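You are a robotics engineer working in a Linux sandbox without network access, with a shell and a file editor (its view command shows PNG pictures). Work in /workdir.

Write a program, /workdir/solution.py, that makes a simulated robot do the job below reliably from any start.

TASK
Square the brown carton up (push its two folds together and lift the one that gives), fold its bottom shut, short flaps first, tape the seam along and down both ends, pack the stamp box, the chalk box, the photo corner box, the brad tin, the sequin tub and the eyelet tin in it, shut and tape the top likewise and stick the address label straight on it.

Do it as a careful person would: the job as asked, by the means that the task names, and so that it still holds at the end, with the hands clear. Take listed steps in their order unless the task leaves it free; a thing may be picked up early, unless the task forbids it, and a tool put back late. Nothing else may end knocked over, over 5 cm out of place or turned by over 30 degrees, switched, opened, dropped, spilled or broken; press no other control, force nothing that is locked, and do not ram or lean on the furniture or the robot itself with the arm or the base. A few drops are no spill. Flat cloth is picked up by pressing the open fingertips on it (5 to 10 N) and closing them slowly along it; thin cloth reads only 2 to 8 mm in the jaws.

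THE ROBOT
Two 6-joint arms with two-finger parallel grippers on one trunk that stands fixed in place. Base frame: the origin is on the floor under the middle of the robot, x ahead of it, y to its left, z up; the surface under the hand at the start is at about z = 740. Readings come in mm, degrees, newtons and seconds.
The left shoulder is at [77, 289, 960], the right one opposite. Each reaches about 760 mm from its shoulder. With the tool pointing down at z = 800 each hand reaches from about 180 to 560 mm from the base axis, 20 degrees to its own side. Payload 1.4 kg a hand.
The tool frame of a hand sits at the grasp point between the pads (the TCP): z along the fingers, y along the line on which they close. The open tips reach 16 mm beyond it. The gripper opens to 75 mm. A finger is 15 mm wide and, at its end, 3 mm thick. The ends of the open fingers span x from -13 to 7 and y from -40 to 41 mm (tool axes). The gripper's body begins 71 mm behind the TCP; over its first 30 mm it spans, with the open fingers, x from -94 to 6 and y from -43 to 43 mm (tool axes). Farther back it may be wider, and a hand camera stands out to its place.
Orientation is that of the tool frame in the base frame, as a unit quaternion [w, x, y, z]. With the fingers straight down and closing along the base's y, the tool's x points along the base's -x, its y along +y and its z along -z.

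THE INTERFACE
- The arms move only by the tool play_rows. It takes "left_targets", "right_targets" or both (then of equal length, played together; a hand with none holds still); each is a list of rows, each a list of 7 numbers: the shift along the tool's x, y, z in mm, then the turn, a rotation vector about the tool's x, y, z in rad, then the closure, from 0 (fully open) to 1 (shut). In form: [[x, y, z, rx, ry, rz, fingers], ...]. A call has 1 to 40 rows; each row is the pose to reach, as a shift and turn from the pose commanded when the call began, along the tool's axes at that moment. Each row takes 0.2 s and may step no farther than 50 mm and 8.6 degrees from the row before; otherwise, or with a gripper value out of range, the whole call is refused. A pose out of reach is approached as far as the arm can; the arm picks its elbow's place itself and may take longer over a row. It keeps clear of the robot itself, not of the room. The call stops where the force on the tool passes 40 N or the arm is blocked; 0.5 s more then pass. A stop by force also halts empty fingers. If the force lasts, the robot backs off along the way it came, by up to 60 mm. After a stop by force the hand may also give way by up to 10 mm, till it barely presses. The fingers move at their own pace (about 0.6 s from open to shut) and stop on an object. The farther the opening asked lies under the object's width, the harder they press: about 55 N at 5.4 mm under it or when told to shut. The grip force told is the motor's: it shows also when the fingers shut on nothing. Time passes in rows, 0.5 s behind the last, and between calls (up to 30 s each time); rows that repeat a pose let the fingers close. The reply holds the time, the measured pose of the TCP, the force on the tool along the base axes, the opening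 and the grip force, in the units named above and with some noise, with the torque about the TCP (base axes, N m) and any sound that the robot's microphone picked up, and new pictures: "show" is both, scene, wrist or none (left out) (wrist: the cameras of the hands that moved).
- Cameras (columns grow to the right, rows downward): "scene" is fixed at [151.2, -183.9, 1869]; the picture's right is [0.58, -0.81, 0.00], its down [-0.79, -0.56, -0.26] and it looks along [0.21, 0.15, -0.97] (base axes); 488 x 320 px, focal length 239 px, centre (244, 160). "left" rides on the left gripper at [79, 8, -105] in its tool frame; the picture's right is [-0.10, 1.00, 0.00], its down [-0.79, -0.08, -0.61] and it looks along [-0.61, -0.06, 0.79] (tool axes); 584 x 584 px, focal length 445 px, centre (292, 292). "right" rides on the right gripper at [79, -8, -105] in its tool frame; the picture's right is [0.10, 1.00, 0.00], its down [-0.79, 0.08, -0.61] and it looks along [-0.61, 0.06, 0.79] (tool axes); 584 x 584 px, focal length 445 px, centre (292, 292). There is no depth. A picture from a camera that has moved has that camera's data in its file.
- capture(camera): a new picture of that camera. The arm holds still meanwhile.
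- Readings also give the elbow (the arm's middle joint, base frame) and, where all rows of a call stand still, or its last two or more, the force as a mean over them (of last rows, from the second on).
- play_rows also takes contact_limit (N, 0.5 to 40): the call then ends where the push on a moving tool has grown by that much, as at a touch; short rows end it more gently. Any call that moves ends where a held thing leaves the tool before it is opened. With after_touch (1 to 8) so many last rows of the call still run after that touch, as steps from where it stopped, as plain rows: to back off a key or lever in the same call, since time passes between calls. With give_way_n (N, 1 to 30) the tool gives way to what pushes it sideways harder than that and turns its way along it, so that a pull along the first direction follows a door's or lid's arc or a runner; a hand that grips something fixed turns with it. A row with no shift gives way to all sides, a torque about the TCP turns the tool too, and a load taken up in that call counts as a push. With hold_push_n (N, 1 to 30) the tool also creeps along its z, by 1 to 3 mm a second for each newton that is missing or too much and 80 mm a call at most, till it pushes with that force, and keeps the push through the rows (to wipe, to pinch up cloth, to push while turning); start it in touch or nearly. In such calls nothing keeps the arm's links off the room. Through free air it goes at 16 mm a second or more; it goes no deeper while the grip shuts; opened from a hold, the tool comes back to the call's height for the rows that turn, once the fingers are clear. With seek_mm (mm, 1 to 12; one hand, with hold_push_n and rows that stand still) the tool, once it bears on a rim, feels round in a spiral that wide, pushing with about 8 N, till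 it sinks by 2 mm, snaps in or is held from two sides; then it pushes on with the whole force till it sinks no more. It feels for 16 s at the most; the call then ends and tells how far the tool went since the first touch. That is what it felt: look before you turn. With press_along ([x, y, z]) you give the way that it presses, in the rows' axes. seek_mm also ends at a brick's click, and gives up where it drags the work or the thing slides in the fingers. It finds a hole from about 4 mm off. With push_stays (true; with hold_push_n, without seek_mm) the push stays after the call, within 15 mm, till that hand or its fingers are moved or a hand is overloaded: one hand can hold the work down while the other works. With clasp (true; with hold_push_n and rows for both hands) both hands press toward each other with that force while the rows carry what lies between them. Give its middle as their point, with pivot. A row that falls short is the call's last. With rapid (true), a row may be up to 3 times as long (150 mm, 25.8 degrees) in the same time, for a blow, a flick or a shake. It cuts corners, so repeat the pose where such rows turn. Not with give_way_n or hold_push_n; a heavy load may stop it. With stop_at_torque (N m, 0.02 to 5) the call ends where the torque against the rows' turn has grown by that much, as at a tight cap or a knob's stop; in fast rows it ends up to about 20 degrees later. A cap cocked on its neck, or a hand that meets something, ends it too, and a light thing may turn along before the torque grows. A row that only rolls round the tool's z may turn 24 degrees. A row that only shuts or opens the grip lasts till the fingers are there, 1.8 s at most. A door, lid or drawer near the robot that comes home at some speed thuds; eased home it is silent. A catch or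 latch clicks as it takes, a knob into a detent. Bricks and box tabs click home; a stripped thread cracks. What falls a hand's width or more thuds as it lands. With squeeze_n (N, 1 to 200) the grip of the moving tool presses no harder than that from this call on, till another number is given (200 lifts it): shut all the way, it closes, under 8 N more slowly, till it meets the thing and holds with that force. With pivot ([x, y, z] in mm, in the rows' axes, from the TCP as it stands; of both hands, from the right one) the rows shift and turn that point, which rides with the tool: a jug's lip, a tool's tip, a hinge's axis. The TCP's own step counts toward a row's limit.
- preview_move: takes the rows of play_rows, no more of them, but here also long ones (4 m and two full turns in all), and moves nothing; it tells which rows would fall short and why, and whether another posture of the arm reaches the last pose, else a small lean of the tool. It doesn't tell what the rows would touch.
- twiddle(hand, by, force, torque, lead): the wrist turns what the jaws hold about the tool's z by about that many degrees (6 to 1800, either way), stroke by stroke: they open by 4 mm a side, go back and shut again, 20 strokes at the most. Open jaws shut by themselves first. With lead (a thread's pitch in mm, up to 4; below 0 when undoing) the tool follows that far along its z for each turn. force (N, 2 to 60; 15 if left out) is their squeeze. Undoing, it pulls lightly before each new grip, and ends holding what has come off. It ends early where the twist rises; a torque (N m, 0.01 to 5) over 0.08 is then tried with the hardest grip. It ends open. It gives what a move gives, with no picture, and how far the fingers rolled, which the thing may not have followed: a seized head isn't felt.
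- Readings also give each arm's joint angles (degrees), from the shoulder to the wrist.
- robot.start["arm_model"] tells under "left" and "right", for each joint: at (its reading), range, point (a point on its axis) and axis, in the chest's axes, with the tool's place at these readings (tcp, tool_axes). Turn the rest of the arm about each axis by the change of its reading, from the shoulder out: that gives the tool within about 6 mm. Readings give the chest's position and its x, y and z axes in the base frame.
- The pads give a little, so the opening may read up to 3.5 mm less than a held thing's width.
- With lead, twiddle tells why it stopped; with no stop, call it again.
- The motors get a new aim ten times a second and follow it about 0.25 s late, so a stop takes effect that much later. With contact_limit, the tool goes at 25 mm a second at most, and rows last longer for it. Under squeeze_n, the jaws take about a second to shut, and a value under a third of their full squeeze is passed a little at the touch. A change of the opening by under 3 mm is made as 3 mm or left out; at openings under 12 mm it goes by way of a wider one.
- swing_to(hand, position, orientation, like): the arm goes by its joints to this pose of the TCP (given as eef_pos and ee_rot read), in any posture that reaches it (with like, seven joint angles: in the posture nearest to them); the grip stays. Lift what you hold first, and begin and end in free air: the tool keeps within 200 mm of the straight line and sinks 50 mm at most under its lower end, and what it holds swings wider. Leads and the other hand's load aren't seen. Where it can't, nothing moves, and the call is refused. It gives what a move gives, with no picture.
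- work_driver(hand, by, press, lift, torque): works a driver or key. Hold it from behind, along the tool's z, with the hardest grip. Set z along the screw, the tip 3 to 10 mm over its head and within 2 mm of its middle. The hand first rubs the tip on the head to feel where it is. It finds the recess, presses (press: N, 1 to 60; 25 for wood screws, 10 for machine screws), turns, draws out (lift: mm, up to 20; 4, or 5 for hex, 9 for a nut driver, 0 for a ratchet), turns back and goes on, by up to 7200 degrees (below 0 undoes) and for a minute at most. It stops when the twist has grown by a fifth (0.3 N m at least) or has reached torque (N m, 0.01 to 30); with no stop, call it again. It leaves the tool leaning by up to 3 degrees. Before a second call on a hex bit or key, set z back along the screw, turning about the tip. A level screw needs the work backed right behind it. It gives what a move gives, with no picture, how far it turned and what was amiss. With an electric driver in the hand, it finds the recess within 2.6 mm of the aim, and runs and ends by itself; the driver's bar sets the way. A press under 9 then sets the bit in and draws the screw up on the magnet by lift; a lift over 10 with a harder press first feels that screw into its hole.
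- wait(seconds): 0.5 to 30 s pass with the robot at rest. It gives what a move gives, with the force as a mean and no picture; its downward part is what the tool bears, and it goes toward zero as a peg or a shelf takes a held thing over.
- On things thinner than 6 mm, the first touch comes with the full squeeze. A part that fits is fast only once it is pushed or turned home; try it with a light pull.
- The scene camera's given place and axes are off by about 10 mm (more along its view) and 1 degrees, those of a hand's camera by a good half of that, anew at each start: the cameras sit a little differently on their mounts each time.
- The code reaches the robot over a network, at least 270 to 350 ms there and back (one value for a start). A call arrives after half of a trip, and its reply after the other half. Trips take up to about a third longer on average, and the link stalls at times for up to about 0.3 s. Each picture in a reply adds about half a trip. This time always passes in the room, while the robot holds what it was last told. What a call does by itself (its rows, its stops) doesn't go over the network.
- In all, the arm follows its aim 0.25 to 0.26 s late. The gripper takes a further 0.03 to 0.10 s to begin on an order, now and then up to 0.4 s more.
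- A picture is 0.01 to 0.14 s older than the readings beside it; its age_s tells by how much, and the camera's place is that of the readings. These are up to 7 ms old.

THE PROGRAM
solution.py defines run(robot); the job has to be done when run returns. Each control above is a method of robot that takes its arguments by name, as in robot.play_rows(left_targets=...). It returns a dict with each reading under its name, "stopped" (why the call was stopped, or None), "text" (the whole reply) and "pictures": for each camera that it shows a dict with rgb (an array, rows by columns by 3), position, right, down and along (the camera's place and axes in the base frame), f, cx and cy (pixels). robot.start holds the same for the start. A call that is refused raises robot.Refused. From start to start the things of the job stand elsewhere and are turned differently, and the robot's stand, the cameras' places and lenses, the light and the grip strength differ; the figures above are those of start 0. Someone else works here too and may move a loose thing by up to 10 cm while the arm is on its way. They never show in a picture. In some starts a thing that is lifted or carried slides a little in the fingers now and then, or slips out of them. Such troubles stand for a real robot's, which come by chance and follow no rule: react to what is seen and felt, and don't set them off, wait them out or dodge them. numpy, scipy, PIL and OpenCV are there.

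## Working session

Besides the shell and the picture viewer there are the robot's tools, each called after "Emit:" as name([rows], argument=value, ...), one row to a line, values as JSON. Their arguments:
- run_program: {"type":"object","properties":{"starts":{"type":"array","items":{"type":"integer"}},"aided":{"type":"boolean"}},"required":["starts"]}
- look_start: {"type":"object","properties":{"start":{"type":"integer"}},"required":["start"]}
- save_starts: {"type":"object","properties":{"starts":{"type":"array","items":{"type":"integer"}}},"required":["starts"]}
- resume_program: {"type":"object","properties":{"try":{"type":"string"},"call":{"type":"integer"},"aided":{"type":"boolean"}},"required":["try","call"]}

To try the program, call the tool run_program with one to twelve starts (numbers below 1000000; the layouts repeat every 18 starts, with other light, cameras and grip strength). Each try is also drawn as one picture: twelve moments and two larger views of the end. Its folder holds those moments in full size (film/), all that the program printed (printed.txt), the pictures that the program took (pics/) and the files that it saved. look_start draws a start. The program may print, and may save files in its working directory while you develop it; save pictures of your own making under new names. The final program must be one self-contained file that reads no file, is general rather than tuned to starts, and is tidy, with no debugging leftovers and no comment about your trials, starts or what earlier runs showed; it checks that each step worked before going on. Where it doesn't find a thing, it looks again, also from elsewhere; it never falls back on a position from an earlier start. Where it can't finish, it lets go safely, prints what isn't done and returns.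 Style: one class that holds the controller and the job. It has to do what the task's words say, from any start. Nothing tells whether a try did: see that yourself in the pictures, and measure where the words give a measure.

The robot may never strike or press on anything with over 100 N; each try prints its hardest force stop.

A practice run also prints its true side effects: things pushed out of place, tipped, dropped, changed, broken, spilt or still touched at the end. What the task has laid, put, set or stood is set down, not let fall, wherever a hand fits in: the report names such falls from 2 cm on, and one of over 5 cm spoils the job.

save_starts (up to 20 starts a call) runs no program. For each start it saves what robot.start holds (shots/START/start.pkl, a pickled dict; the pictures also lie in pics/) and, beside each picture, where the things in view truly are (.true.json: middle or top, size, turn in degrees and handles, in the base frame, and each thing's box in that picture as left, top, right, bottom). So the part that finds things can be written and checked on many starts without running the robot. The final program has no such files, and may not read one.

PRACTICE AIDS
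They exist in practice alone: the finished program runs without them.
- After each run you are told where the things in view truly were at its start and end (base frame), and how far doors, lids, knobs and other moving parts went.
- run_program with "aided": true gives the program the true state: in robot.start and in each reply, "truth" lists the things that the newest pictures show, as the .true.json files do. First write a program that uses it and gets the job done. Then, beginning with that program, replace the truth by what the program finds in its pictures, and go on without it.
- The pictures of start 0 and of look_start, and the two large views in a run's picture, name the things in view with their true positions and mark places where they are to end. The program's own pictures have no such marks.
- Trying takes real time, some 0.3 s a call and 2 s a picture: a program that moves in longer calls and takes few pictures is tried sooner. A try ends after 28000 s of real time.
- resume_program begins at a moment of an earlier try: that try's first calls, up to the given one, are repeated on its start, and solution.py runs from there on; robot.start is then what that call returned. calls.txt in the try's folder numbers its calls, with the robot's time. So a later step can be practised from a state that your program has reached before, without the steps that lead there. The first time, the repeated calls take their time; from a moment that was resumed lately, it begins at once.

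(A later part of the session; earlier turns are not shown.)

```bash
cd /workdir; cat src/c_things.py src/f_find.py src/h_carton.py
```

```text
# -------------------------------------------------------------------------- things

def cuboid(*spans):
    return np.array(list(product(*spans)), float)


def drum(x, y, radius, low, high):
    return np.array([vec(x, y, z) + radius * heading(a) for a in range(0, 360, 15) for z in (low, high)])


def placed(parts, x, y, yaw=0.0, z=0.0):
    R = turn(Z, yaw)
    return [part @ R.T + [x, y, z] for part in parts]


# Colours: the least and the most strength of the tint, and its direction with a tolerance.
COLOURS = {"mat": (26, 120, 200, 20), "wood": (12, 29, 300, 28), "card": (30.5, 50, 303, 13), "tape": (50, 190, 301, 11),
           "blue": (35, 190, 127, 20), "purple": (35, 190, 60, 18), "lime": (45, 190, 235, 13), "pink": (30, 90, 19, 13),
           "orange": (66, 190, 303, 9), "yellow": (62, 190, 283, 8), "red": (60, 190, 350, 14)}
MAT_TINT = vec(-56, -20.5)
MAT_TOP, MAT_HALF = 741.0, vec(159.5, 219.7)
EDGE_BEFORE_MAT, EDGE_BEYOND_MAT, WALL_BESIDE_MAT = 190.0, 560.0, 580.0

# An item's slot lies along and across the carton's seam. The hand that brings it there faces that way along the seam,
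# with that tilt, and holds it so far behind its middle.
Item = namedtuple("Item", "colour size slot facing tilt behind")
ITEMS = {"stamp box": Item("blue", vec(78, 46, 30), (-66, 40), 180, 28, 20),
         "chalk box": Item("purple", vec(72, 50, 22), (-68, -26), 180, 28, 20),
         "photo corner box": Item("lime", vec(62, 40, 34), (6, -26), 0, 8, 0),
         "brad tin": Item("orange", vec(52, 52, 24), (66, 40), 0, 40, 0),
         "sequin tub": Item("pink", vec(44, 44, 38), (6, 40), 0, 8, 0),
         "eyelet tin": Item("yellow", vec(48, 48, 30), (68, -30), 0, 42, 0)}


def is_round(name):
    return ITEMS[name].size[0] == ITEMS[name].size[1]


def item_balls(name):
    half = ITEMS[name].size / 2 - 6
    rim = [half[0] * heading(a)[:2] for a in range(0, 360, 30)] if is_round(name) else cuboid((-1, 0, 1), (-1, 1)) * half[:2]
    return np.array([(x, y, z, 6) for x, y in rim for z in (-half[2], half[2])])


# The tape gun's own frame has its origin in the handle's middle; it lies on its side, with x toward the roller.
GUN_HEIGHT = TABLE + 29
ROLL, ROLLER, GUN_MIDDLE = vec(130, 27, 0), vec(235, -32.5, 0), vec(93.5, 18, 0)
GUN_PARTS = [cuboid((-59, 69), (-10, 10), (-15, 15)), drum(*ROLL[:2], 37, 24, 26)]
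GUN_BALLS = np.array([(x, 0, 0, 20) for x in (-45, -15, 15, 45)]
                     + [(*(ROLL + 30 * heading(a))[:2], z, 27) for a in range(0, 360, 45) for z in (-8, 8)]
                     + [(x, y, z, r) for x, y, r in ((235, -32.5, 14), (222, -15, 11), (205, -12, 18)) for z in (-17, 0, 17)])
GUN_WEIGHT = (4.5, vec(90, 12, 0))

LABEL_HALF, FEEDER_HALF = vec(57, 38), vec(59, 60, 37.5)
LABEL_HEIGHT, FEEDER_BEHIND_LABEL = TABLE + 75, 26.0
LABEL_BALLS = np.array([(x, y, z, 12) for x, z in ((20, 0), (45, -10), (65, -25), (80, -45)) for y in (-28, 0, 28)])
LEAFLET_LEAN, LEAFLET_HALF = 25.0, vec(30, 210, 146)

# The carton: where its middle is, which way its seam runs, how it is tipped (a rotation), the angle between
# its walls, and by how much the flaps at its upper and at its lower end are folded in.
Carton = namedtuple("Carton", "x y yaw tipped skew upper lower")
STANDING, ON_SIDE, ON_END = np.eye(3), turn(X, 90), turn(Y, 90)
OPEN, SHUT, FLAT_SKEW, FLAT_SIZE = np.zeros(4), np.full(4, 90.0), 2.0, vec(262, 380)
HINGE_UP, FLAP, CARTON_FLOOR = vec(47, 51, 47, 51), 80.0, MAT_TOP + 8


def panels(box):
    """A carton's walls and flaps as blocks. Its sides count from the seam's far end to the left; even ones are short."""
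    lean = 80 * heading(box.skew)
    folds = np.array([110 * X - lean, 110 * X + lean, -110 * X + lean, -110 * X - lean])
    spans = np.roll(folds, -1, axis=0) - folds
    blocks = {}
    for side, half in enumerate((80, 110, 80, 110)):
        along = spans[side] / (2 * half)
        out = vec(along[1], -along[0], 0)
        middle = folds[side] + half * along + 2 * out
        blocks[f"wall {side}"] = Block(middle, np.array([out, along, Z]).T, vec(2, half, HINGE_UP[side]))
        for name, up, angle in (("upper", Z, box.upper[side]), ("lower", -Z, box.lower[side])):
            c, s = cos(angle), sin(angle)
            axes = np.array([c * out + s * up, along, c * up - s * out]).T
            blocks[f"{name} {side}"] = Block(middle + HINGE_UP[side] * up + FLAP / 2 * axes[:, 2], axes, vec(2, half - 4, FLAP / 2))
    R = turn(Z, box.yaw) @ box.tipped
    depth = max(np.abs(R[2] @ b.axes) @ b.half - R[2] @ b.centre for b in blocks.values())
    middle = vec(box.x, box.y, MAT_TOP + depth)
    return {"box " + name: Block(middle + R @ b.centre, R @ b.axes, b.half) for name, b in blocks.items()}


def carton_parts(box):
    """The carton's outline as convex parts."""
    points = {name: corners(block) for name, block in panels(box).items()}
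    body = [name for name in points if "wall" in name or getattr(box, name.split()[1])[int(name[-1])] > 89]
    return [np.vstack([points.pop(name) for name in body])] + list(points.values())


def middle_of(box):
    blocks = panels(box)
    return (blocks["box wall 0"].centre + blocks["box wall 2"].centre) / 2


def folded(box, sides, angle):
    return box._replace(upper=np.where(np.isin(range(4), sides), angle, box.upper))


def facing(box, yaw):
    """The same standing carton, told with that end of its seam as the far one which points more nearly a given way."""
    near = yaw + wrap(box.yaw - yaw, 180)
    places = 2 * (cos(near - box.yaw) < 0)
    return box._replace(yaw=near, upper=np.roll(box.upper, places), lower=np.roll(box.lower, places))


def top_of(box):
    return middle_of(box) + 53 * Z


def yaw_of(block):
    return np.degrees(np.arctan2(block.axes[1, 0], block.axes[0, 0]))


def leaflet_block(x, y, yaw):
    axes = turn(Z, yaw) @ turn(Y, LEAFLET_LEAN)
    return Block(vec(x, y, TABLE) + axes @ (LEAFLET_HALF * [1, 0, 1]), axes, LEAFLET_HALF)


def gun_block(x, y, yaw):
    return Block(vec(x, y, GUN_HEIGHT) + turn(Z, yaw) @ GUN_MIDDLE, turn(Z, yaw), vec(154, 63, 29))


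def gun_place(block):
    return vec(*(block.centre - block.axes @ GUN_MIDDLE)[:2], yaw_of(block))


def footprint_balls(block):
    """Points along the rim of a block that lies flat, at the height of the table."""
    rim = [(a, b, 0) for a, b in cuboid(np.linspace(-1, 1, 9), np.linspace(-1, 1, 9)) if max(abs(a), abs(b)) == 1]
    return np.array([(x, y, TABLE + 10, 0) for x, y, _ in block.centre + (rim * block.half) @ block.axes.T])

    # ---------------------------------------------------------- finding things

    def find_leaflet(self, views):
        face = lambda place: [corners(leaflet_block(*place))[:4]]
        place, quality = self.fit(views, face, [(self.mat[0] + 280, self.mat[1], 0)], (35, 45, 7), ["paper"], ("leaflet",))
        self.blocks["leaflet"] = leaflet_block(*place)
        return quality > 0.5

    def find_gun(self, views):
        """Finds the gun about where it was, or, given several views, by the red hub of its roll."""
        colours, ignore = ["red"], ("gun",)
        searches = [([gun_place(self.blocks["gun"])], (8, 8, 4), 60)] if "gun" in self.blocks else []
        if len(views) > 1:
            roll = vec(*self.spot(views, colours, GUN_HEIGHT + 25, 75, ignore), 0)
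            searches.append(([(*(roll - turn(Z, yaw) @ ROLL)[:2], yaw) for yaw in range(0, 360, 45)], (20, 20, 10), 260))
        for starts, spread, leeway in searches:
            place, quality = self.fit(views, lambda at: placed(GUN_PARTS, *at, GUN_HEIGHT), starts, spread, colours, ignore, leeway)
            if quality > 0.5:
                self.blocks["gun"] = gun_block(*place)
                return True
        return False

    def find_item(self, name, views, floor=TABLE):
        colour, size = ITEMS[name][:2]
        x, y = self.spot(views, [colour], floor + size[2] / 2, size[0], (name,))
        if is_round(name):
            solid, starts, spread = drum(0, 0, size[0] / 2, 0, size[2]), [(x, y)], (12, 12)
        else:
            solid, starts, spread = cuboid(*np.outer(size[:2], (-0.5, 0.5)), (0, size[2])), [(x, y, a) for a in (0, 60, 120)], (12, 12, 20)
        place, quality = self.fit(views, lambda at: placed([solid], *at, z=floor), starts, spread, [colour], (name,))
        if quality > 0.55:
            self.blocks[name] = Block(vec(*place[:2], floor + size[2] / 2), turn(Z, 0 if is_round(name) else place[2]), size / 2)
        return quality > 0.55

    def find_label(self, views):
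        """Finds the feeder, and on it the label, whose free end points toward the robot."""
        ignore = ("feeder",)
        x, y = self.spot(views, ["slate"], TABLE + 45, 120, ignore)
        solid = cuboid(*np.outer(FEEDER_HALF[:2], (-1, 1)), (TABLE, LABEL_HEIGHT))
        (x, y, yaw), quality = self.fit(views, lambda at: placed([solid], *at), [(x, y, 0), (x, y, 45)], (20, 20, 15), ["slate"], ignore)
        if quality < 0.5:
            return False
        yaw = wrap(yaw, 90)
        self.blocks["feeder"] = Block(vec(x, y, TABLE + FEEDER_HALF[2]), turn(Z, yaw), FEEDER_HALF)
        sheet = cuboid(*np.outer(LABEL_HALF, (-1, 1)), (LABEL_HEIGHT,))
        start = vec(*(vec(x, y, 0) - FEEDER_BEHIND_LABEL * heading(yaw))[:2], yaw)
        place, quality = self.fit(views, lambda at: placed([sheet], *at), [start], (4, 4, 3), ["paper"], ignore, 8)
        self.label = place if quality > 0.5 else None
        return quality > 0.5

    def find(self, name, views):
        finders = {"leaflet": self.find_leaflet, "gun": self.find_gun, "feeder": self.find_label}
        return finders[name](views) if name in finders else self.find_item(name, views)

    def search(self, name):
        """Looks for a thing where it was last seen, and then all over the table."""
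        places = [vec(x, y, TABLE) for y in (-350, 400, 0) for x in (300, 550)]
        if name in self.blocks:
            last = self.blocks[name].centre
            places = [last] + sorted(places, key=lambda place: np.linalg.norm(place - last))
        for place in places:
            hand = min(HANDS, key=lambda hand: (bool(self.held[hand].name), -SIDE[hand] * place[1]))
            bearing = np.degrees(np.arctan2(*(place - self.arm[hand].base)[1::-1]))
            if self.find(name, [self.look(hand, place, 330, bearing + swing, 60) for swing in (-25, 25)]):
                return
        raise Trouble(f"the {name} is not found")

    def find_things(self):
        views = self.survey()
        self.calibrate(views)
        for name in [name for name in ("leaflet", "feeder", "gun", *ITEMS) if not self.find(name, views)]:
            self.search(name)
        self.gun_home = gun_place(self.blocks["gun"])

    def fit_box(self, views, guess, widely):
        """The carton that fits the views best, starting from a guess, and how well it does."""
        loose = (0 < guess.upper) & (guess.upper < 30)
        start, spread = [*guess[:3], guess.skew, *guess.upper[loose]], [12, 12, 4, 5] + [8] * loose.sum()

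        def box(x):
            upper = guess.upper.copy()
            upper[loose] = x[4:]
            return guess._replace(x=x[0], y=x[1], yaw=x[2], skew=x[3], upper=upper)
        starts = [start]
        if widely:
            middle = self.spot(views, ["card"], middle_of(guess)[2], 250, ("box",))
            starts, spread = [[*middle, guess.yaw + a, *start[3:]] for a in (0, -45, 45)], 3 * np.array(spread)
        best, quality = self.fit(views, lambda x: carton_parts(box(x)), starts, spread, ["card", "tape"], ("box", *ITEMS))
        return box(best), quality

    def inspect(self, *guesses):
        """Looks at the carton from both sides, and if need be from more; it is as it was, or like one of the guesses, best the first."""
        guesses, views = guesses or (self.box,), []
        hands = [hand for hand in HANDS if not self.held[hand].name]
        for azimuth, elevation in ((50, 55), (15, 50), (85, 50)):
            for hand in hands:
                self.face(hand, middle_of(guesses[0]), 430, -SIDE[hand] * azimuth, elevation)
            views += [self.snap(hand) for hand in hands]
            for widely in (False, True) if len(views) > 1 else ():
                fits = [self.fit_box(views, guess, widely) for guess in guesses]
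                box, quality = max(fits, key=lambda found: found[1] + 0.012 * (found is fits[0]))
                if quality > 0.9:
                    return self.set_box(box)
        raise Trouble("the carton is not as it should be")

    # -------------------------------------------------------------- the carton

    def begin(self, stage):
        """Takes both hands through free air to the first stage of a move that they make together."""
        for hand, aim in zip(HANDS, stage):
            self.travel(hand, *aim[:3])

    def squaring_place(self):
        return vec(max(400, self.mat[0] - EDGE_BEFORE_MAT + 125), 60, -90)

    def work_place(self, yaw):
        return vec(max(392, self.mat[0] - EDGE_BEFORE_MAT + 100), 12, yaw)

    def slide_flat(self):
        """Slides the flat carton, under a fingertip of either hand, to where both reach its folds."""
        goal = self.squaring_place()
        for _ in range(4):
            start = vec(*self.box[:3])
            if np.all(np.abs(goal - start) < (15, 20, 6)):
                return

            def aim(hand, yaw, tilt, part, up=0.0, press=0.0, pull=0.0):
                at = lambda x, y, yaw: vec(x, y, MAT_TOP + 12) - SIDE[hand] * 130 * heading(yaw)
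                R, way = down(yaw, tilt), unit(at(*goal) - at(*start))
                return Aim(tip_at(at(*start + part * (goal - start)) + up * Z, R), R, 1.0, pull * way - press * Z)
            leans = {}
            for hand in HANDS:
                room = self.room(hand, 1.0, ("box", "table"), True)
                options = [(0.05 * abs(yaw) + 0.3 * abs(tilt), (yaw, tilt)) for yaw in range(-90, 91, 30) for tilt in (-20, -10, 0, 10, 20)]
                leans[hand] = roomiest(options, lambda lean: (room(*aim(hand, *lean, part, up)) for part in (0, 1) for up in (0, 50)))[0]
            stage = lambda *how: [aim(hand, *leans[hand], *how) for hand in HANDS]
            self.begin(stage(0, 50))
            self.both(stage(0, 5), stage(0, 0, 4), speed=60, exact=True)
            self.both(*[stage(part, 0, 4.5, 1.5) for part in np.linspace(0.1, 1, 5)], speed=50, rest=2)
            self.both(stage(1), stage(1, 50), speed=100)
            self.inspect(self.box._replace(x=goal[0], y=goal[1], yaw=goal[2]))
        raise Trouble("the flat carton does not follow the fingers")

    def fold_aims(self, depth):
        """Functions for the aims of the left hand, which braces the left fold, and of the right, which lifts the other.

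        The right hand's lower fingertip lies behind the fold, by a depth below its hinge, and its upper one over the wall beyond.
        """
        R = turn(Z, self.box.yaw + 90)
        hinge = vec(self.box.x, self.box.y, MAT_TOP) - (110 - 80 * cos(self.box.skew)) * R[:, 1]

        def brace(push, press=2.0, out=0.0, up=0.0, lean=45):
            axes = R @ down(0, 0, -lean)
            return Aim(tip_at(hinge + R @ vec(0, 222 + out - 0.3 * push, 1 + up), axes), axes, 1.0, R @ vec(0, -push, -press))

        def lift(skew, push, press=0.0, out=0.0, up=0.0):
            tilt, fold = min(25, skew / 3), vec(0, -160 * cos(skew), 4 + 160 * sin(skew))
            axes = R @ turn(X, 17) @ down(0, tilt)
            z = fold[2] - depth + 3 * sin(tilt)
            y = fold[1] - max(4 * sin(skew), (4 - (fold[2] - z) * cos(skew)) / max(sin(skew), 0.3) if skew > 76 else 0)
            force = push * unit(vec(0, 220, 4) - fold) - press * Z
            return Aim(hinge + R @ vec(0, y - out + 0.35 * push, z + up) - axes @ LOWER_TIP, axes, 0.2, R @ force)
        self.contact["right"] = LOWER_TIP
        skew = max(self.box.skew, FLAT_SKEW) if depth > 5 else FLAT_SKEW
        self.begin((brace(0, 0, 10, 50), lift(skew, 0, 0, 10, 50)))
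        self.both((brace(0, 0, 7, 20), lift(skew, 0, 0, 10, 20)), speed=80, rest=2, exact=True)
        self.both((brace(0, 2, 5), lift(skew, 0, 0, 10)), speed=50, rest=2, exact=True)
        return brace, lift

    def crack_folds(self, depth):
        """Pushes the flat carton's folds together and lifts the right one; it gives only to a fingertip at its hinge's height."""
        brace, lift = self.fold_aims(depth)
        stages = lambda *steps: [(brace(push), lift(skew, push)) for skew, push in steps]
        self.both(*stages((2, 14)), speed=25, rest=2)
        self.both(*stages((6, 14), (7, 27), (9, 27), (13, 22), (18, 16), (24, 12), (32, 8), (42, 6)), speed=25, rest=2)
        gives = self.miss("right")[1] > -10
        if gives:
            self.both(*stages((60, 4), (75, 3), (90, 2), (75, 2), (60, 1), (45, 1), (28, 0)), speed=70)
        else:
            self.both(*stages((24, 8), (12, 8), (3, 8), (2, 0)), speed=50)
        self.both((brace(0, 0, 15, 30), lift(28 if gives else 2, 0, 0, 35)), speed=80)
        self.contact["right"] = FINGERTIP
        self.inspect(self.box._replace(skew=22.0), self.box)

    def square_up(self):
        """Lifts the fold that gives, and bends it well past upright so that the carton stays square."""
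        for depth in (-0.5, -3, 2, -5, 4):
            if self.box.skew < 10:
                self.slide_flat()
                self.crack_folds(depth)
        if self.box.skew < 10:
            raise Trouble("the fold does not give")
        box = self.box
        brace, lift = self.fold_aims(14.5)
        self.doubts = [box._replace(skew=skew, y=y) for skew, y in ((30.0, box.y + 20), (80.0, 15))]
        skews = np.linspace(box.skew, 90, 7)
        self.both(*[(brace(push), lift(skew, push)) for skew, push in zip(skews, np.interp(skews, (20, 45, 90), (8, 6, 3)))], speed=60)
        if np.linalg.norm(self.miss("right")) > 20:
            raise Trouble("the fold does not come up")
        self.both((brace(2, 0, 0, 20, 35), lift(90, 3, 2)), speed=40)
        slide = (15 - box.y - 80 * cos(box.skew)) * heading(box.yaw + 180)
        slid = lambda aim: aim._replace(p=aim.p + slide)
        self.both((slid(brace(4, 0, 0, 20, 35)), slid(lift(90, 3))), speed=60)
        x, y, _ = vec(box.x, box.y, 0) + slide + 80 * cos(box.skew) * heading(box.yaw + 180)
        self.set_box(box._replace(x=x, y=y, skew=90.0))
        self.go("right", slid(lift(98, 3, 7)), speed=40)
        self.go("left", slid(brace(0, 0, 40, 28, 35)), slid(brace(0, 0, 170, 118, 35)), speed=100)
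        self.go("right", *[slid(lift(skew, 1.5, 6)) for skew in (107, 115, 124, 132, 139)], speed=50, rest=15)
        self.go("right", *[slid(lift(*step)) for step in ((130, 0, 3), (115, 0, 1), (100, 0), (85, 0), (85, 0, 0, 25, 30))], speed=50)
        self.contact["right"] = FINGERTIP
        self.inspect()
        if abs(self.box.skew - 90) > 15:
            raise Trouble("the carton does not stay square")

    def turn_over(self, axis, offset, place, sweep=90):
        """Clasps the carton between two fingertips on an axis of its own, off its middle by an offset, and turns it on its way to a place."""
        box = self.box
        half = np.abs(axis) @ (114, 84, 0) + 2
        across = np.degrees(np.arctan2(axis[1], axis[0])) - 90

        def turned(part):
            x, y, yaw = vec(*box[:3]) + min(1, 1.5 * part) * (place - vec(*box[:3]))
            return box._replace(x=x, y=y, yaw=yaw, tipped=turn(axis, part * sweep) @ box.tipped)

        def aim(hand, roll, part, up, out, push=0.0):
            now = turned(part)
            R, side = turn(Z, now.yaw + across), SIDE[hand]
            axes = R @ turn(Y, roll + 0.91 * part * sweep - 90) @ turn(X, -36 * side) @ down()
            point = middle_of(now) + turn(Z, now.yaw) @ now.tipped @ offset + side * (half + out) * R[:, 1] + up * Z
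            return Aim(tip_at(point, axes), axes, 1.0, -side * push * R[:, 1])
        arc = [(part, (25 if part < 1 else 12) if sweep else 5, -1) for part in np.linspace(0, 1, 7)]
        rolls, steps = {}, [(0, 0, 25), (1, 5, 20), (0, 0, 0)] + arc
        for hand in HANDS:
            room = self.room(hand, 1.0, ("box",), True)
            rolls[hand], least = roomiest([(0, roll) for roll in range(-20, 126, 3)], lambda roll: (room(*aim(hand, roll, *step)) for step in steps), 60)
            if sweep and least < 10 and np.linalg.norm(place - box[:3]) > 15:
                self.turn_over(axis, offset, place, 0)
                return self.turn_over(axis, offset, place)
        stage = lambda *step: [aim(hand, rolls[hand], *step) for hand in HANDS]
        self.begin(stage(0, 0, 25))
        self.both(stage(0, 0, 6), speed=100, rest=2, exact=True)
        self.both(stage(0, 0, -1, 7), speed=40)
        self.doubts = [turned(1)]
        self.both(*[stage(*step, 7) for step in arc], speed=100)
        self.both(stage(1, 5, -1, 7), speed=40)
        self.both(stage(1, 5, 0, 2), stage(1, 5, 6), speed=20)
        self.both(stage(1, 5, 20), speed=100)
        self.set_box(turned(1))
        self.doubts = [box]
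        self.inspect()

    def stand_up(self):
        if self.box.tipped[2, 2] < 0.5:
            self.turn_over(-X, vec(0, 3, 25), self.work_place(-90))
```

```bash
cd /workdir; cat src/e_look.py dev/dev2.py; grep -n "^def \|^class \|^[A-Z_]* =" src/a_geometry.py src/b_sight.py | cut -c1-150
```

```text
    # ------------------------------------------------------------------- sight

    def snap(self, hand):
        picture = self.note(self.robot.capture(camera=hand))["pictures"][hand]
        if hand not in self.mount:
            p, R = self.read_pose(hand)
            axes = np.column_stack([picture["right"], picture["down"], picture["along"]])
            self.mount[hand] = (np.array(picture["position"]) - p) @ R, R.T @ axes
        lens = picture["f"], picture["cx"], picture["cy"]
        return View(hand, self.links(hand), np.asarray(picture["rgb"]), lens, self.body(OTHER[hand]), {})

    def camera(self, view):
        p, R = forward(self.arm[view.hand], view.q)[:2]
        offset, axes = self.mount[view.hand]
        return p + R @ offset, R @ axes

    def face(self, hand, target, distance, azimuth, elevation):
        """Points a hand's camera at a target, as nearly from the wished direction as the room allows."""
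        room, offset = self.room(hand, 0.0), self.mount[hand][0]

        def pose(x):
            ray = turn(Z, x[0]) @ vec(cos(x[1]), 0, -sin(x[1]))
            R = turn(ray, x[3]) @ down(x[0], 61 - x[1])
            return target - x[2] * ray - R @ offset, R

        def score(x):
            return min(room(*pose(x)), 35) - 0.3 * np.hypot(x[0] - azimuth, x[1] - elevation) - 0.05 * np.hypot(x[2] - distance, x[3])
        best = climb(score, (azimuth, elevation, distance, 0), (20, 15, 30, 30), self.random, 15)[0]
        self.travel(hand, *pose(best), 0.0)

    def look(self, hand, *sight):
        self.face(hand, *sight)
        return self.snap(hand)

    def mask(self, view, colours):
        """The pixels of a view that have one of the colours."""
        if not view.masks:
            red, blue, bright = tints(view.rgb)
            red, blue = red - self.cast[view.hand][0], blue - self.cast[view.hand][1]
            strength, direction = np.hypot(red, blue), np.degrees(np.arctan2(blue, red))
            for name, (least, most, way, tolerance) in COLOURS.items():
                view.masks[name] = (strength > least) & (strength < most) & (np.abs(wrap(direction - way)) < tolerance) & (bright > 25)
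            lit = np.percentile(bright[~self.blind[view.hand]], 75)
            view.masks["paper"] = (strength < 9) & (bright > 0.68 * lit)
            view.masks["slate"] = (strength < 14) & (bright < 0.48 * lit)
            view.masks["glare"] = view.rgb.min(axis=2) > 247
        return np.any([view.masks[name] for name in colours], axis=0)

    def unhidden(self, view, rays, ignore):
        """Which rays of a view meet neither the robot nor a known thing other than those to ignore."""
        eye = self.camera(view)[0]
        blocks = [b for name, b in self.blocks.items() if not name.startswith(ignore + ("table", "wall"))] + ROBOT_BLOCKS[:1]
        balls = view.other[:, :3] - eye
        distance = np.linalg.norm(balls, axis=1)
        past_arm = rays @ balls.T < np.sqrt(np.maximum(distance ** 2 - (view.other[:, 3] + 8) ** 2, 0))
        return (outside(rays, eye, [corners(block) for block in blocks]) > 0.004) & (past_arm.all(axis=1) | ("arm" in ignore))

    def footprint(self, views, colours, height, ignore):
        """Where the pixels of some colours lie if they are at a height, and the area that each stands for."""
        points, areas = [], []
        for view in views:
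            eye, axes = self.camera(view)
            pixels = np.argwhere((self.mask(view, colours) & ~self.blind[view.hand])[::3, ::3])[:, ::-1] * 3.0
            rays = rays_of(view, pixels) @ axes.T
            rays = rays[(rays[:, 2] < -0.3) & self.unhidden(view, rays, ignore)]
            distance = (height - eye[2]) / rays[:, 2]
            points.append((eye + rays * distance[:, None])[:, :2])
            areas.append((3 * distance / view.lens[0]) ** 2)
        return np.vstack(points), np.concatenate(areas)

    def spot(self, views, colours, height, size, ignore):
        """The place on the table where the views show most of some colours within a patch of that size."""
        points, areas = self.footprint(views, colours, height, ignore)
        cells = np.arange(self.mat[0] - EDGE_BEFORE_MAT - 10, 850, 8.0), np.arange(self.mat[1] - WALL_BESIDE_MAT, 900, 8.0)
        votes = ndimage.gaussian_filter(np.histogram2d(*points.T, cells, weights=areas)[0], size / 24, mode="constant")
        return vec(*(edges[i] + 4 for edges, i in zip(cells, np.unravel_index(np.argmax(votes), votes.shape))))

    def evidence(self, view, parts, leeway, colours, ignore):
        """Rays round some parts with how much each speaks for the thing, and rays along the border of its colours.

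        Paper is judged only against the table, since the room behind it is white too.
        """
        eye, axes = self.camera(view)
        mask = ndimage.binary_opening(ndimage.binary_closing(self.mask(view, colours), iterations=2))
        grid = np.argwhere(~self.blind[view.hand][::3, ::3])[:, ::-1] * 3
        slack = leeway / np.linalg.norm(np.vstack(parts).mean(axis=0) - eye)

        def nearby(pixels):
            rays = rays_of(view, pixels) @ axes.T
            keep = outside(rays, eye, [np.vstack(parts)]) < slack
            if "paper" in colours:
                keep &= rays[:, 2] * (self.mat[0] + EDGE_BEYOND_MAT - eye[0]) < rays[:, 0] * (TABLE - eye[2])
            keep[keep] = self.unhidden(view, rays[keep], ignore)
            return pixels[keep], rays[keep]
        pixels, rays = nearby(grid)
        some = self.random.permutation(len(rays))[:2000]
        u, v = pixels[some].T
        bare = self.mask(view, [name for name in ("wood", "mat") if name not in colours])
        votes = np.where(mask[v, u], 1, np.where(bare[v, u], -1, np.where(self.mask(view, ["glare"])[v, u], 0, -0.2)))
        edge = nearby(border(view.rgb, mask, ~self.blind[view.hand], 1500, self.random))[1][:300]
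        return eye, rays[some], votes * np.sqrt(len(rays) / max(len(some), 1)), edge

    def fit(self, views, shape, starts, spread, colours, ignore, leeway=25.0):
        """Fits the outline of a shape, a function from parameters to convex parts, to the views.

        Gives the parameters, and how well the outline and the colours agree, from 0 to 1.
        """
        seen = [self.evidence(view, shape(starts[0]), leeway + 2 * spread[0], colours, ignore) for view in views]
        seen = sorted(seen, key=lambda sight: -np.maximum(sight[2], 0).sum())[:5]

        def overlap(x):
            parts, strangeness = shape(x), (((x - np.array(starts)) / spread) ** 2).sum(axis=1).min()
            return sum(votes @ np.clip(0.5 - 100 * outside(rays, eye, parts), 0, 1) for eye, rays, votes, _ in seen) - strangeness

        def misses(x):
            parts = shape(x)
            return np.concatenate([445 * outside(edge, eye, parts) for eye, _, _, edge in seen])
        best = max((climb(overlap, start, spread, self.random, 4 + 2 * len(spread), 25) for start in starts), key=lambda found: found[1])[0]
        best = settle(misses, best, np.array(spread) / 10, (4, 3, 2, 1.5, 1.5))
        beyond = np.concatenate([outside(rays, eye, shape(best)) * np.linalg.norm(shape(best)[0][0] - eye) for eye, rays, _, _ in seen])
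        votes = np.concatenate([sight[2] for sight in seen])
        right, wrong = votes[(votes > 0) & (beyond < 1)], votes[np.where(votes > 0, (beyond > 1) & (beyond < leeway), beyond < -1)]
        return best, right.sum() / (right.sum() + np.abs(wrong).sum() + 20)

    # ------------------------------------------------------------- calibration

    def survey(self):
        """Views of the whole table from postures that turn every joint, with the hands high above it."""
        self.blocks["unknown near"] = Block(vec(500, 0, 800), np.eye(3), vec(400, 900, 60))
        self.blocks["unknown far"] = Block(vec(750, 0, 900), np.eye(3), vec(200, 900, 150))
        outer, inner = sorted(HANDS, key=lambda hand: -SIDE[hand] * self.aim[hand].p[1])
        views = []
        self.rest(outer)
        for hand in (inner, outer):
            postures = np.radians(SURVEY_POSTURES) * ([-1, 1, 1, 1, -1, -1] if hand == "left" else 1)
            poses = [forward(RATED[hand], q)[:2] for q in postures]
            poses += [(vec(x, SIDE[hand] * y, z), down(SIDE[hand] * yaw, tilt)) for x, y, z, yaw, tilt in SURVEY_SIDES]
            for pose in poses:
                self.travel(hand, *pose, 0.0)
                views.append(self.snap(hand))
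        del self.blocks["unknown near"], self.blocks["unknown far"]
        return views

    def rest(self, hand):
        place = vec(260, SIDE[hand] * 340, 965)
        if not self.held[hand].name and np.linalg.norm(self.aim[hand].p - place) > 15:
            self.travel(hand, place, down(0, -5))

    def meet_camera(self, hand, views):
        """Learns a camera's colour cast and what its gripper hides; gives the rays to the open fingertips."""
        red, blue, bright = np.array([tints(view.rgb) for view in views]).transpose(1, 0, 2, 3)
        green = (red < -35) & (blue < -5) & (bright > 50)
        if green.sum() < 5000:
            raise Trouble("the cutting mat is not in sight")
        self.cast[hand] = vec(np.median(red[green]), np.median(blue[green])) - MAT_TINT
        peak = np.sort(bright, axis=0)[-2]
        patches = ndimage.label(ndimage.binary_opening(peak < 0.56 * np.median(peak[:200])))[0]
        gripper = np.isin(patches, patches[-60:][patches[-60:] > 0])
        self.blind[hand] = ndimage.binary_dilation(gripper, iterations=3)
        tips = []
        for first in (90, 292):
            v, u = np.nonzero(gripper[:, first:first + 202])
            tips.append((first + u[v < v.min() + 5].mean(), v[v < v.min() + 5].mean()))
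        return rays_of(views[0], np.array(tips))

    def calibrate(self, views):
        """Finds the errors of both arms and cameras, with the places of the mat and the flat carton, from the mat's outline."""
        tips = {hand: self.meet_camera(hand, [view for view in views if view.hand == hand]) for hand in HANDS}
        mounts, edges = dict(self.mount), []
        for view in views:
            green = ndimage.binary_opening(ndimage.binary_closing(self.mask(view, ["mat"]), iterations=3), iterations=2)
            lit = green & (view.rgb[..., 1] > 0.62 * np.median(view.rgb[green, 1] if green.any() else 0))
            clear = ndimage.binary_dilation(lit, iterations=7) & ~self.blind[view.hand]
            edges.append(rays_of(view, border(view.rgb, green, clear, 150, self.random)))
        mat = rectangle_round(self.footprint(views, ["mat"], MAT_TOP, ())[0], 2 * MAT_HALF)
        card = self.footprint(views, ["card"], MAT_TOP + 10, ())[0]
        flat = rectangle_round(card[np.linalg.norm(card - mat[:2], axis=1) < 260], FLAT_SIZE) - [0, 0, 90]
        flat_parts = carton_parts(Carton(0, 0, 0, ON_SIDE, FLAT_SKEW, OPEN, OPEN))
        flat_parts = [flat_parts[0]] + [np.vstack(flat_parts[i:i + 2]) for i in (1, 3, 5, 7)]

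        def misses(x):
            found = []
            for hand, errors in zip(HANDS, x[6:].reshape(2, -1)):
                self.arm[hand] = arm_with_errors(hand, errors[:11])
                offset, axes = self.mount[hand] = mounts[hand][0] + mounts[hand][1] @ errors[11:14], mounts[hand][1] @ turn(errors[14:])
                seen = (OPEN_FINGERTIPS - offset) @ axes
                found += [110 * (seen / np.linalg.norm(seen, axis=1)[:, None] - tips[hand])[:, :2].ravel()] * 16
            under, over = placed([cuboid(*np.outer(MAT_HALF, (-1, 1)), (TABLE, MAT_TOP))], *x[:3]), placed(flat_parts, *x[3:6])
            for view, edge in zip(views, edges):
                eye, axes = self.camera(view)
                rays = edge @ axes.T
                found.append(445 * np.maximum(outside(rays, eye, under), -outside(rays, eye, over)))
            return np.concatenate(found)
        leeway = np.r_[99, 99, 5, 99, 99, 30, np.tile(USUAL_ERRORS, 2)] / 2.5
        best = settle(misses, np.r_[mat, flat, np.zeros(34)], leeway, (80, 60, 40, 25, 15, 10, 6, 4, 3, 2, 1.5, 1.5))
        agreement = np.mean(np.abs(misses(best)) < 2)
        if agreement < 0.7:
            self.arm, self.mount = dict(RATED), mounts
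            raise Trouble("the views of the mat do not agree")
        for hand in HANDS:
            self.anchor(hand)
        self.mat = best[:3]
        self.blocks["wall"] = Block(vec(500, self.mat[1] - WALL_BESIDE_MAT - 100, 1000), np.eye(3), vec(900, 100, 900))
        self.set_box(Carton(*best[3:6], ON_SIDE, FLAT_SKEW, OPEN, OPEN))

    def set_box(self, box):
        self.box = box
        self.blocks.update(panels(box))

import pickle, time, traceback
np.set_printoptions(precision=1,suppress=True,linewidth=170)
A=vec
TUPLES={'Held':Held,'Aim':Aim,'Block':Block,'Arm':Arm,'Carton':Carton,'View':View}
def plain(o):
    if isinstance(o,tuple) and hasattr(o,'_fields'):return ('#',type(o).__name__,[({} if f=='masks' else plain(x)) for f,x in zip(o._fields,o)])
    if isinstance(o,dict):return {k:plain(v) for k,v in o.items()}
    if isinstance(o,(list,tuple)):return type(o)(plain(x) for x in o)
    return o
def rich(o):
    if isinstance(o,tuple) and len(o)==3 and isinstance(o[0],str) and o[0]=='#':return TUPLES[o[1]](*[rich(x) for x in o[2]])
    if isinstance(o,dict):return {k:rich(v) for k,v in o.items()}
    if isinstance(o,(list,tuple)):return type(o)(rich(x) for x in o)
    return o
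def dump(j,full=False):return pickle.dumps(plain({k:v for k,v in j.__dict__.items() if k not in('robot','reading') and (full or k!='blind')}))
class Logged:
    def __init__(s,robot):s.r=robot;s.start=robot.start;s.Refused=robot.Refused;s.log=[('start',{},robot.start)];s.n=0;s.states={};s.fits=[];s.views=[];s.T={}
    def __getattr__(s,name):
        f=getattr(s.r,name)
        def call(**kw):
            s.snap();r=f(**kw);s.n+=1;s.log.append((name,kw,{k:v for k,v in r.items() if k!='pictures'}))
            for t in r.get('truth',[]):s.T[t['name'].replace('brown carton ','').replace('brown ','')]=dict(t,n=s.n)
            ex=[l for l in r['text'].split('\n') if not l.startswith(('stops so far','time','left_','right_','chest','left joints','right joints','pictures'))]
            if ex and name!='capture':print('  TEXT',s.n,' | '.join(ex)[:200])
            return r
        return call
    def snap(s):s.states[s.key()]=dump(s.j)
    def key(s):r=s.j.reading;return (round(r['time'],1),)+tuple(np.round(r['left_eef_pos']))+tuple(np.round(r['right_eef_pos']))
    def save(s):
        s.snap();pickle.dump((s.states,{h:np.packbits(b) for h,b in s.j.blind.items()}),open('states2.pkl','wb'));pickle.dump(dict(log=s.log,views=s.views),open('log.pkl','wb'))
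def restore(j,state,blind):
    j.__dict__.update(rich(pickle.loads(state)));j.blind={h:np.unpackbits(b)[:584*584].reshape(584,584)>0 for h,b in blind.items()}
_snap=Job.snap
def snap(j,hand):
    v=_snap(j,hand)
    if isinstance(j.robot,Logged):j.robot.views.append((j.robot.n,plain(v),dump(j),j.reading.get('truth')))
    return v
Job.snap=snap
def run(robot):
    robot=Logged(robot);j=Job(robot);robot.j=j;j.resumed=False
    if robot.start['time']>0:
        import glob
        k=np.array(robot.key());best=(9,None)
        for f in sorted(glob.glob('/workdir/runs/*/states2.pkl'))[::-1]:
            S,blind=pickle.load(open(f,'rb'))
            for kk,v in S.items():
                d=np.abs(np.array(kk)-k).max()
                if d<best[0]:best=(d,v,blind,f)
            if best[0]<1.1:break
        if best[1] is None:print('NO STATE')
        else:restore(j,*best[1:3]);print('state',best[0],best[3]);j.resumed=True
    try:experiment(j)
    except Exception:print('\n'.join(l for l in traceback.format_exc().split('\n') if not l.startswith('    '))[-700:])
    robot.save()
_fit_box=Job.fit_box
def fit_box(j,V,g,w):
    b,q=_fit_box(j,V,g,w);j.lastq=q
    if q<.9:print(f'    fit n{len(V)} wide{int(w)} q{q:.2f}',vec(*b[:3],b.skew),b.upper)
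    return b,q
Job.fit_box=fit_box
def flaps(j):
    T=j.robot.T;f=lambda n:f"{T[n]['now']:.0f}" if n in T and T[n]['n']>j.robot.n-3 else '-'
    return 'W'+f('left wall')+'/'+f('back wall')+' B'+'/'.join(f(s+' bottom flap') for s in('left','right','front','back'))+' T'+'/'.join(f(s+' top flap') for s in('left','right','front','back'))
_inspect=Job.inspect
def inspect(j,*g):
    _inspect(j,*g);T=j.robot.T;b=j.box;e=''
    if 'carton' in T and T['carton']['n']>j.robot.n-3:
        t=T['carton'];e=min((panels(b)[f'box wall {k}'].centre-t['centre'] for k in(1,3)),key=np.linalg.norm);e=f"err{e} {wrap(b.yaw-t['yaw'],180):.1f}"
    print(f'  [{j.robot.n}] box',vec(*b[:3],b.skew).round(),b.upper.round(),f'q{j.lastq:.2f}',e,flaps(j))
Job.inspect=inspect
def say(j,tag,hands=HANDS):print(f'  [{j.robot.n}] {tag}',*[f"{h[0]} e{j.miss(h).round()} F{np.round(j.reading[h+'_wrist_force'])} w{j.width(h):.0f}" for h in hands])
_attempt=Job.attempt
def attempt(j,step,*a):
    n=j.robot.n
    try:return _attempt(j,step,*a)
    finally:
        if j.robot.n>n:print(f"{step.__name__}{[x for x in a if isinstance(x,str)] or ''} {n}-{j.robot.n}")
Job.attempt=attempt
_play=Job.play
VERBOSE=[0]
def play(j,paths,**k):
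    if not VERBOSE[0]:return _play(j,paths,**k)
    try:_play(j,paths,show='scene',**k)
    finally:
        t=j.robot.T.get('carton',{})
        print(f'  [{j.robot.n}]',*[f"{h[0]}{j.touch_point(h).round()} e{j.miss(h).round()} F{np.round(j.reading[h+'_wrist_force'])}".replace('.','').replace('  ',' ') for h in paths],flaps(j) if VERBOSE[0]>1 else flaps(j).split()[0],*([t['centre'],t['yaw'],t['tilt']] if t.get('n')==j.robot.n else []))
Job.play=play
src/a_geometry.py:14:HANDS = ("left", "right")
src/a_geometry.py:15:OTHER = {"left": "right", "right": "left"}
src/a_geometry.py:16:SIDE = {"left": 1, "right": -1}
src/a_geometry.py:18:TABLE = 740.0
src/a_geometry.py:21:def vec(*values):
src/a_geometry.py:25:def unit(v):
src/a_geometry.py:29:def cross(a, b):
src/a_geometry.py:33:def sin(degrees):
src/a_geometry.py:37:def cos(degrees):
src/a_geometry.py:41:def heading(degrees):
src/a_geometry.py:45:def wrap(degrees, period=360.0):
src/a_geometry.py:49:def turn(axis, degrees=1.0):
src/a_geometry.py:54:def rotvec(R):
src/a_geometry.py:58:def angle_between(Ra, Rb):
src/a_geometry.py:62:def frame(z, x):
src/a_geometry.py:69:def down(yaw=0.0, tilt=0.0, side=0.0):
src/a_geometry.py:74:def climb(score, start, spread, random, rounds=12, size=30):
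src/a_geometry.py:89:def roomiest(options, rooms, enough=30.0):
src/a_geometry.py:104:def settle(misses, start, leeway, scales):
src/a_geometry.py:121:RATED = {hand: Arm(vec(60, 300 * SIDE[hand], 960), np.eye(3), np.zeros(6)) for hand in HANDS}
src/a_geometry.py:123:TCP_FROM_WRIST = vec(44, 0, 166.3)
src/a_geometry.py:124:JOINT_RANGE = np.radians([[-148, 148], [-88, 118], [-88, 85], [-88, 88], [-88, 88], [-118, 118]])
src/a_geometry.py:125:TOOL_AT_ZERO = np.column_stack([-Z, Y, X])
src/a_geometry.py:129:def spin(axis, rad):
src/a_geometry.py:138:def forward(arm, q):
src/a_geometry.py:154:def joint_room(q):
src/a_geometry.py:158:def inverse(arm, p, R):
src/a_geometry.py:176:def torques(arm, q, point, force):
src/a_geometry.py:182:def opening(width):
src/a_geometry.py:187:def tip_at(point, R):
src/a_geometry.py:196:ROBOT_BLOCKS = [Block(vec(0, 0, 860), np.eye(3), vec(155, 420, 32)), Block(vec(0, 0, 1300), np.eye(3), vec(45, 45, 500))]
src/a_geometry.py:197:CUBE = np.array(list(product((-1.0, 1.0), repeat=3)))
src/a_geometry.py:198:NO_BALLS = np.zeros((0, 4))
src/a_geometry.py:201:def corners(block):
src/a_geometry.py:205:def stacked(blocks):
src/a_geometry.py:209:ROBOT = stacked(ROBOT_BLOCKS)
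src/a_geometry.py:212:def moved(balls, p, R):
src/a_geometry.py:217:def hand_balls(grip):
src/a_geometry.py:227:def arm_balls(arm, q, tool_balls):
src/a_geometry.py:239:def gap_to_blocks(balls, blocks):
src/a_geometry.py:246:def gap_between(a, b):
src/a_geometry.py:250:def gap_to_robot(arm, balls):
src/a_geometry.py:256:def find_way(start, goal, gap, random, margin=22.0):
src/b_sight.py:9:def rays_of(view, pixels):
src/b_sight.py:16:def outside(rays, eye, parts):
src/b_sight.py:31:def tints(rgb):
src/b_sight.py:38:def border(rgb, mask, clear, count, random):
src/b_sight.py:55:def rectangle_round(points, size):
src/b_sight.py:65:SURVEY_POSTURES = [(9, 21, 1, 69, 19, -86), (32, 15, 13, 35, -7, -94), (-4, 3, 45, 51, 62, 22), (53, 22, -8, 66, 12, 108),
src/b_sight.py:67:SURVEY_SIDES = [(440, 300, 1010, 15, 22), (380, 330, 980, 0, 0), (250, 350, 965, 0, -8)]
src/b_sight.py:68:OPEN_FINGERTIPS = np.array([(5.2, -39, 14.5), (5.2, 39, 14.5)])
src/b_sight.py:70:USUAL_ERRORS = (0.4, 0.4, 0.4, 1.8, 1.5, 2.1, 0.9, 0.7, 0.7, 0.15, 0.35, 2.5, 3.7, 6.6, 0.3, 0.3, 0.3)
src/b_sight.py:73:def arm_with_errors(hand, errors):
```

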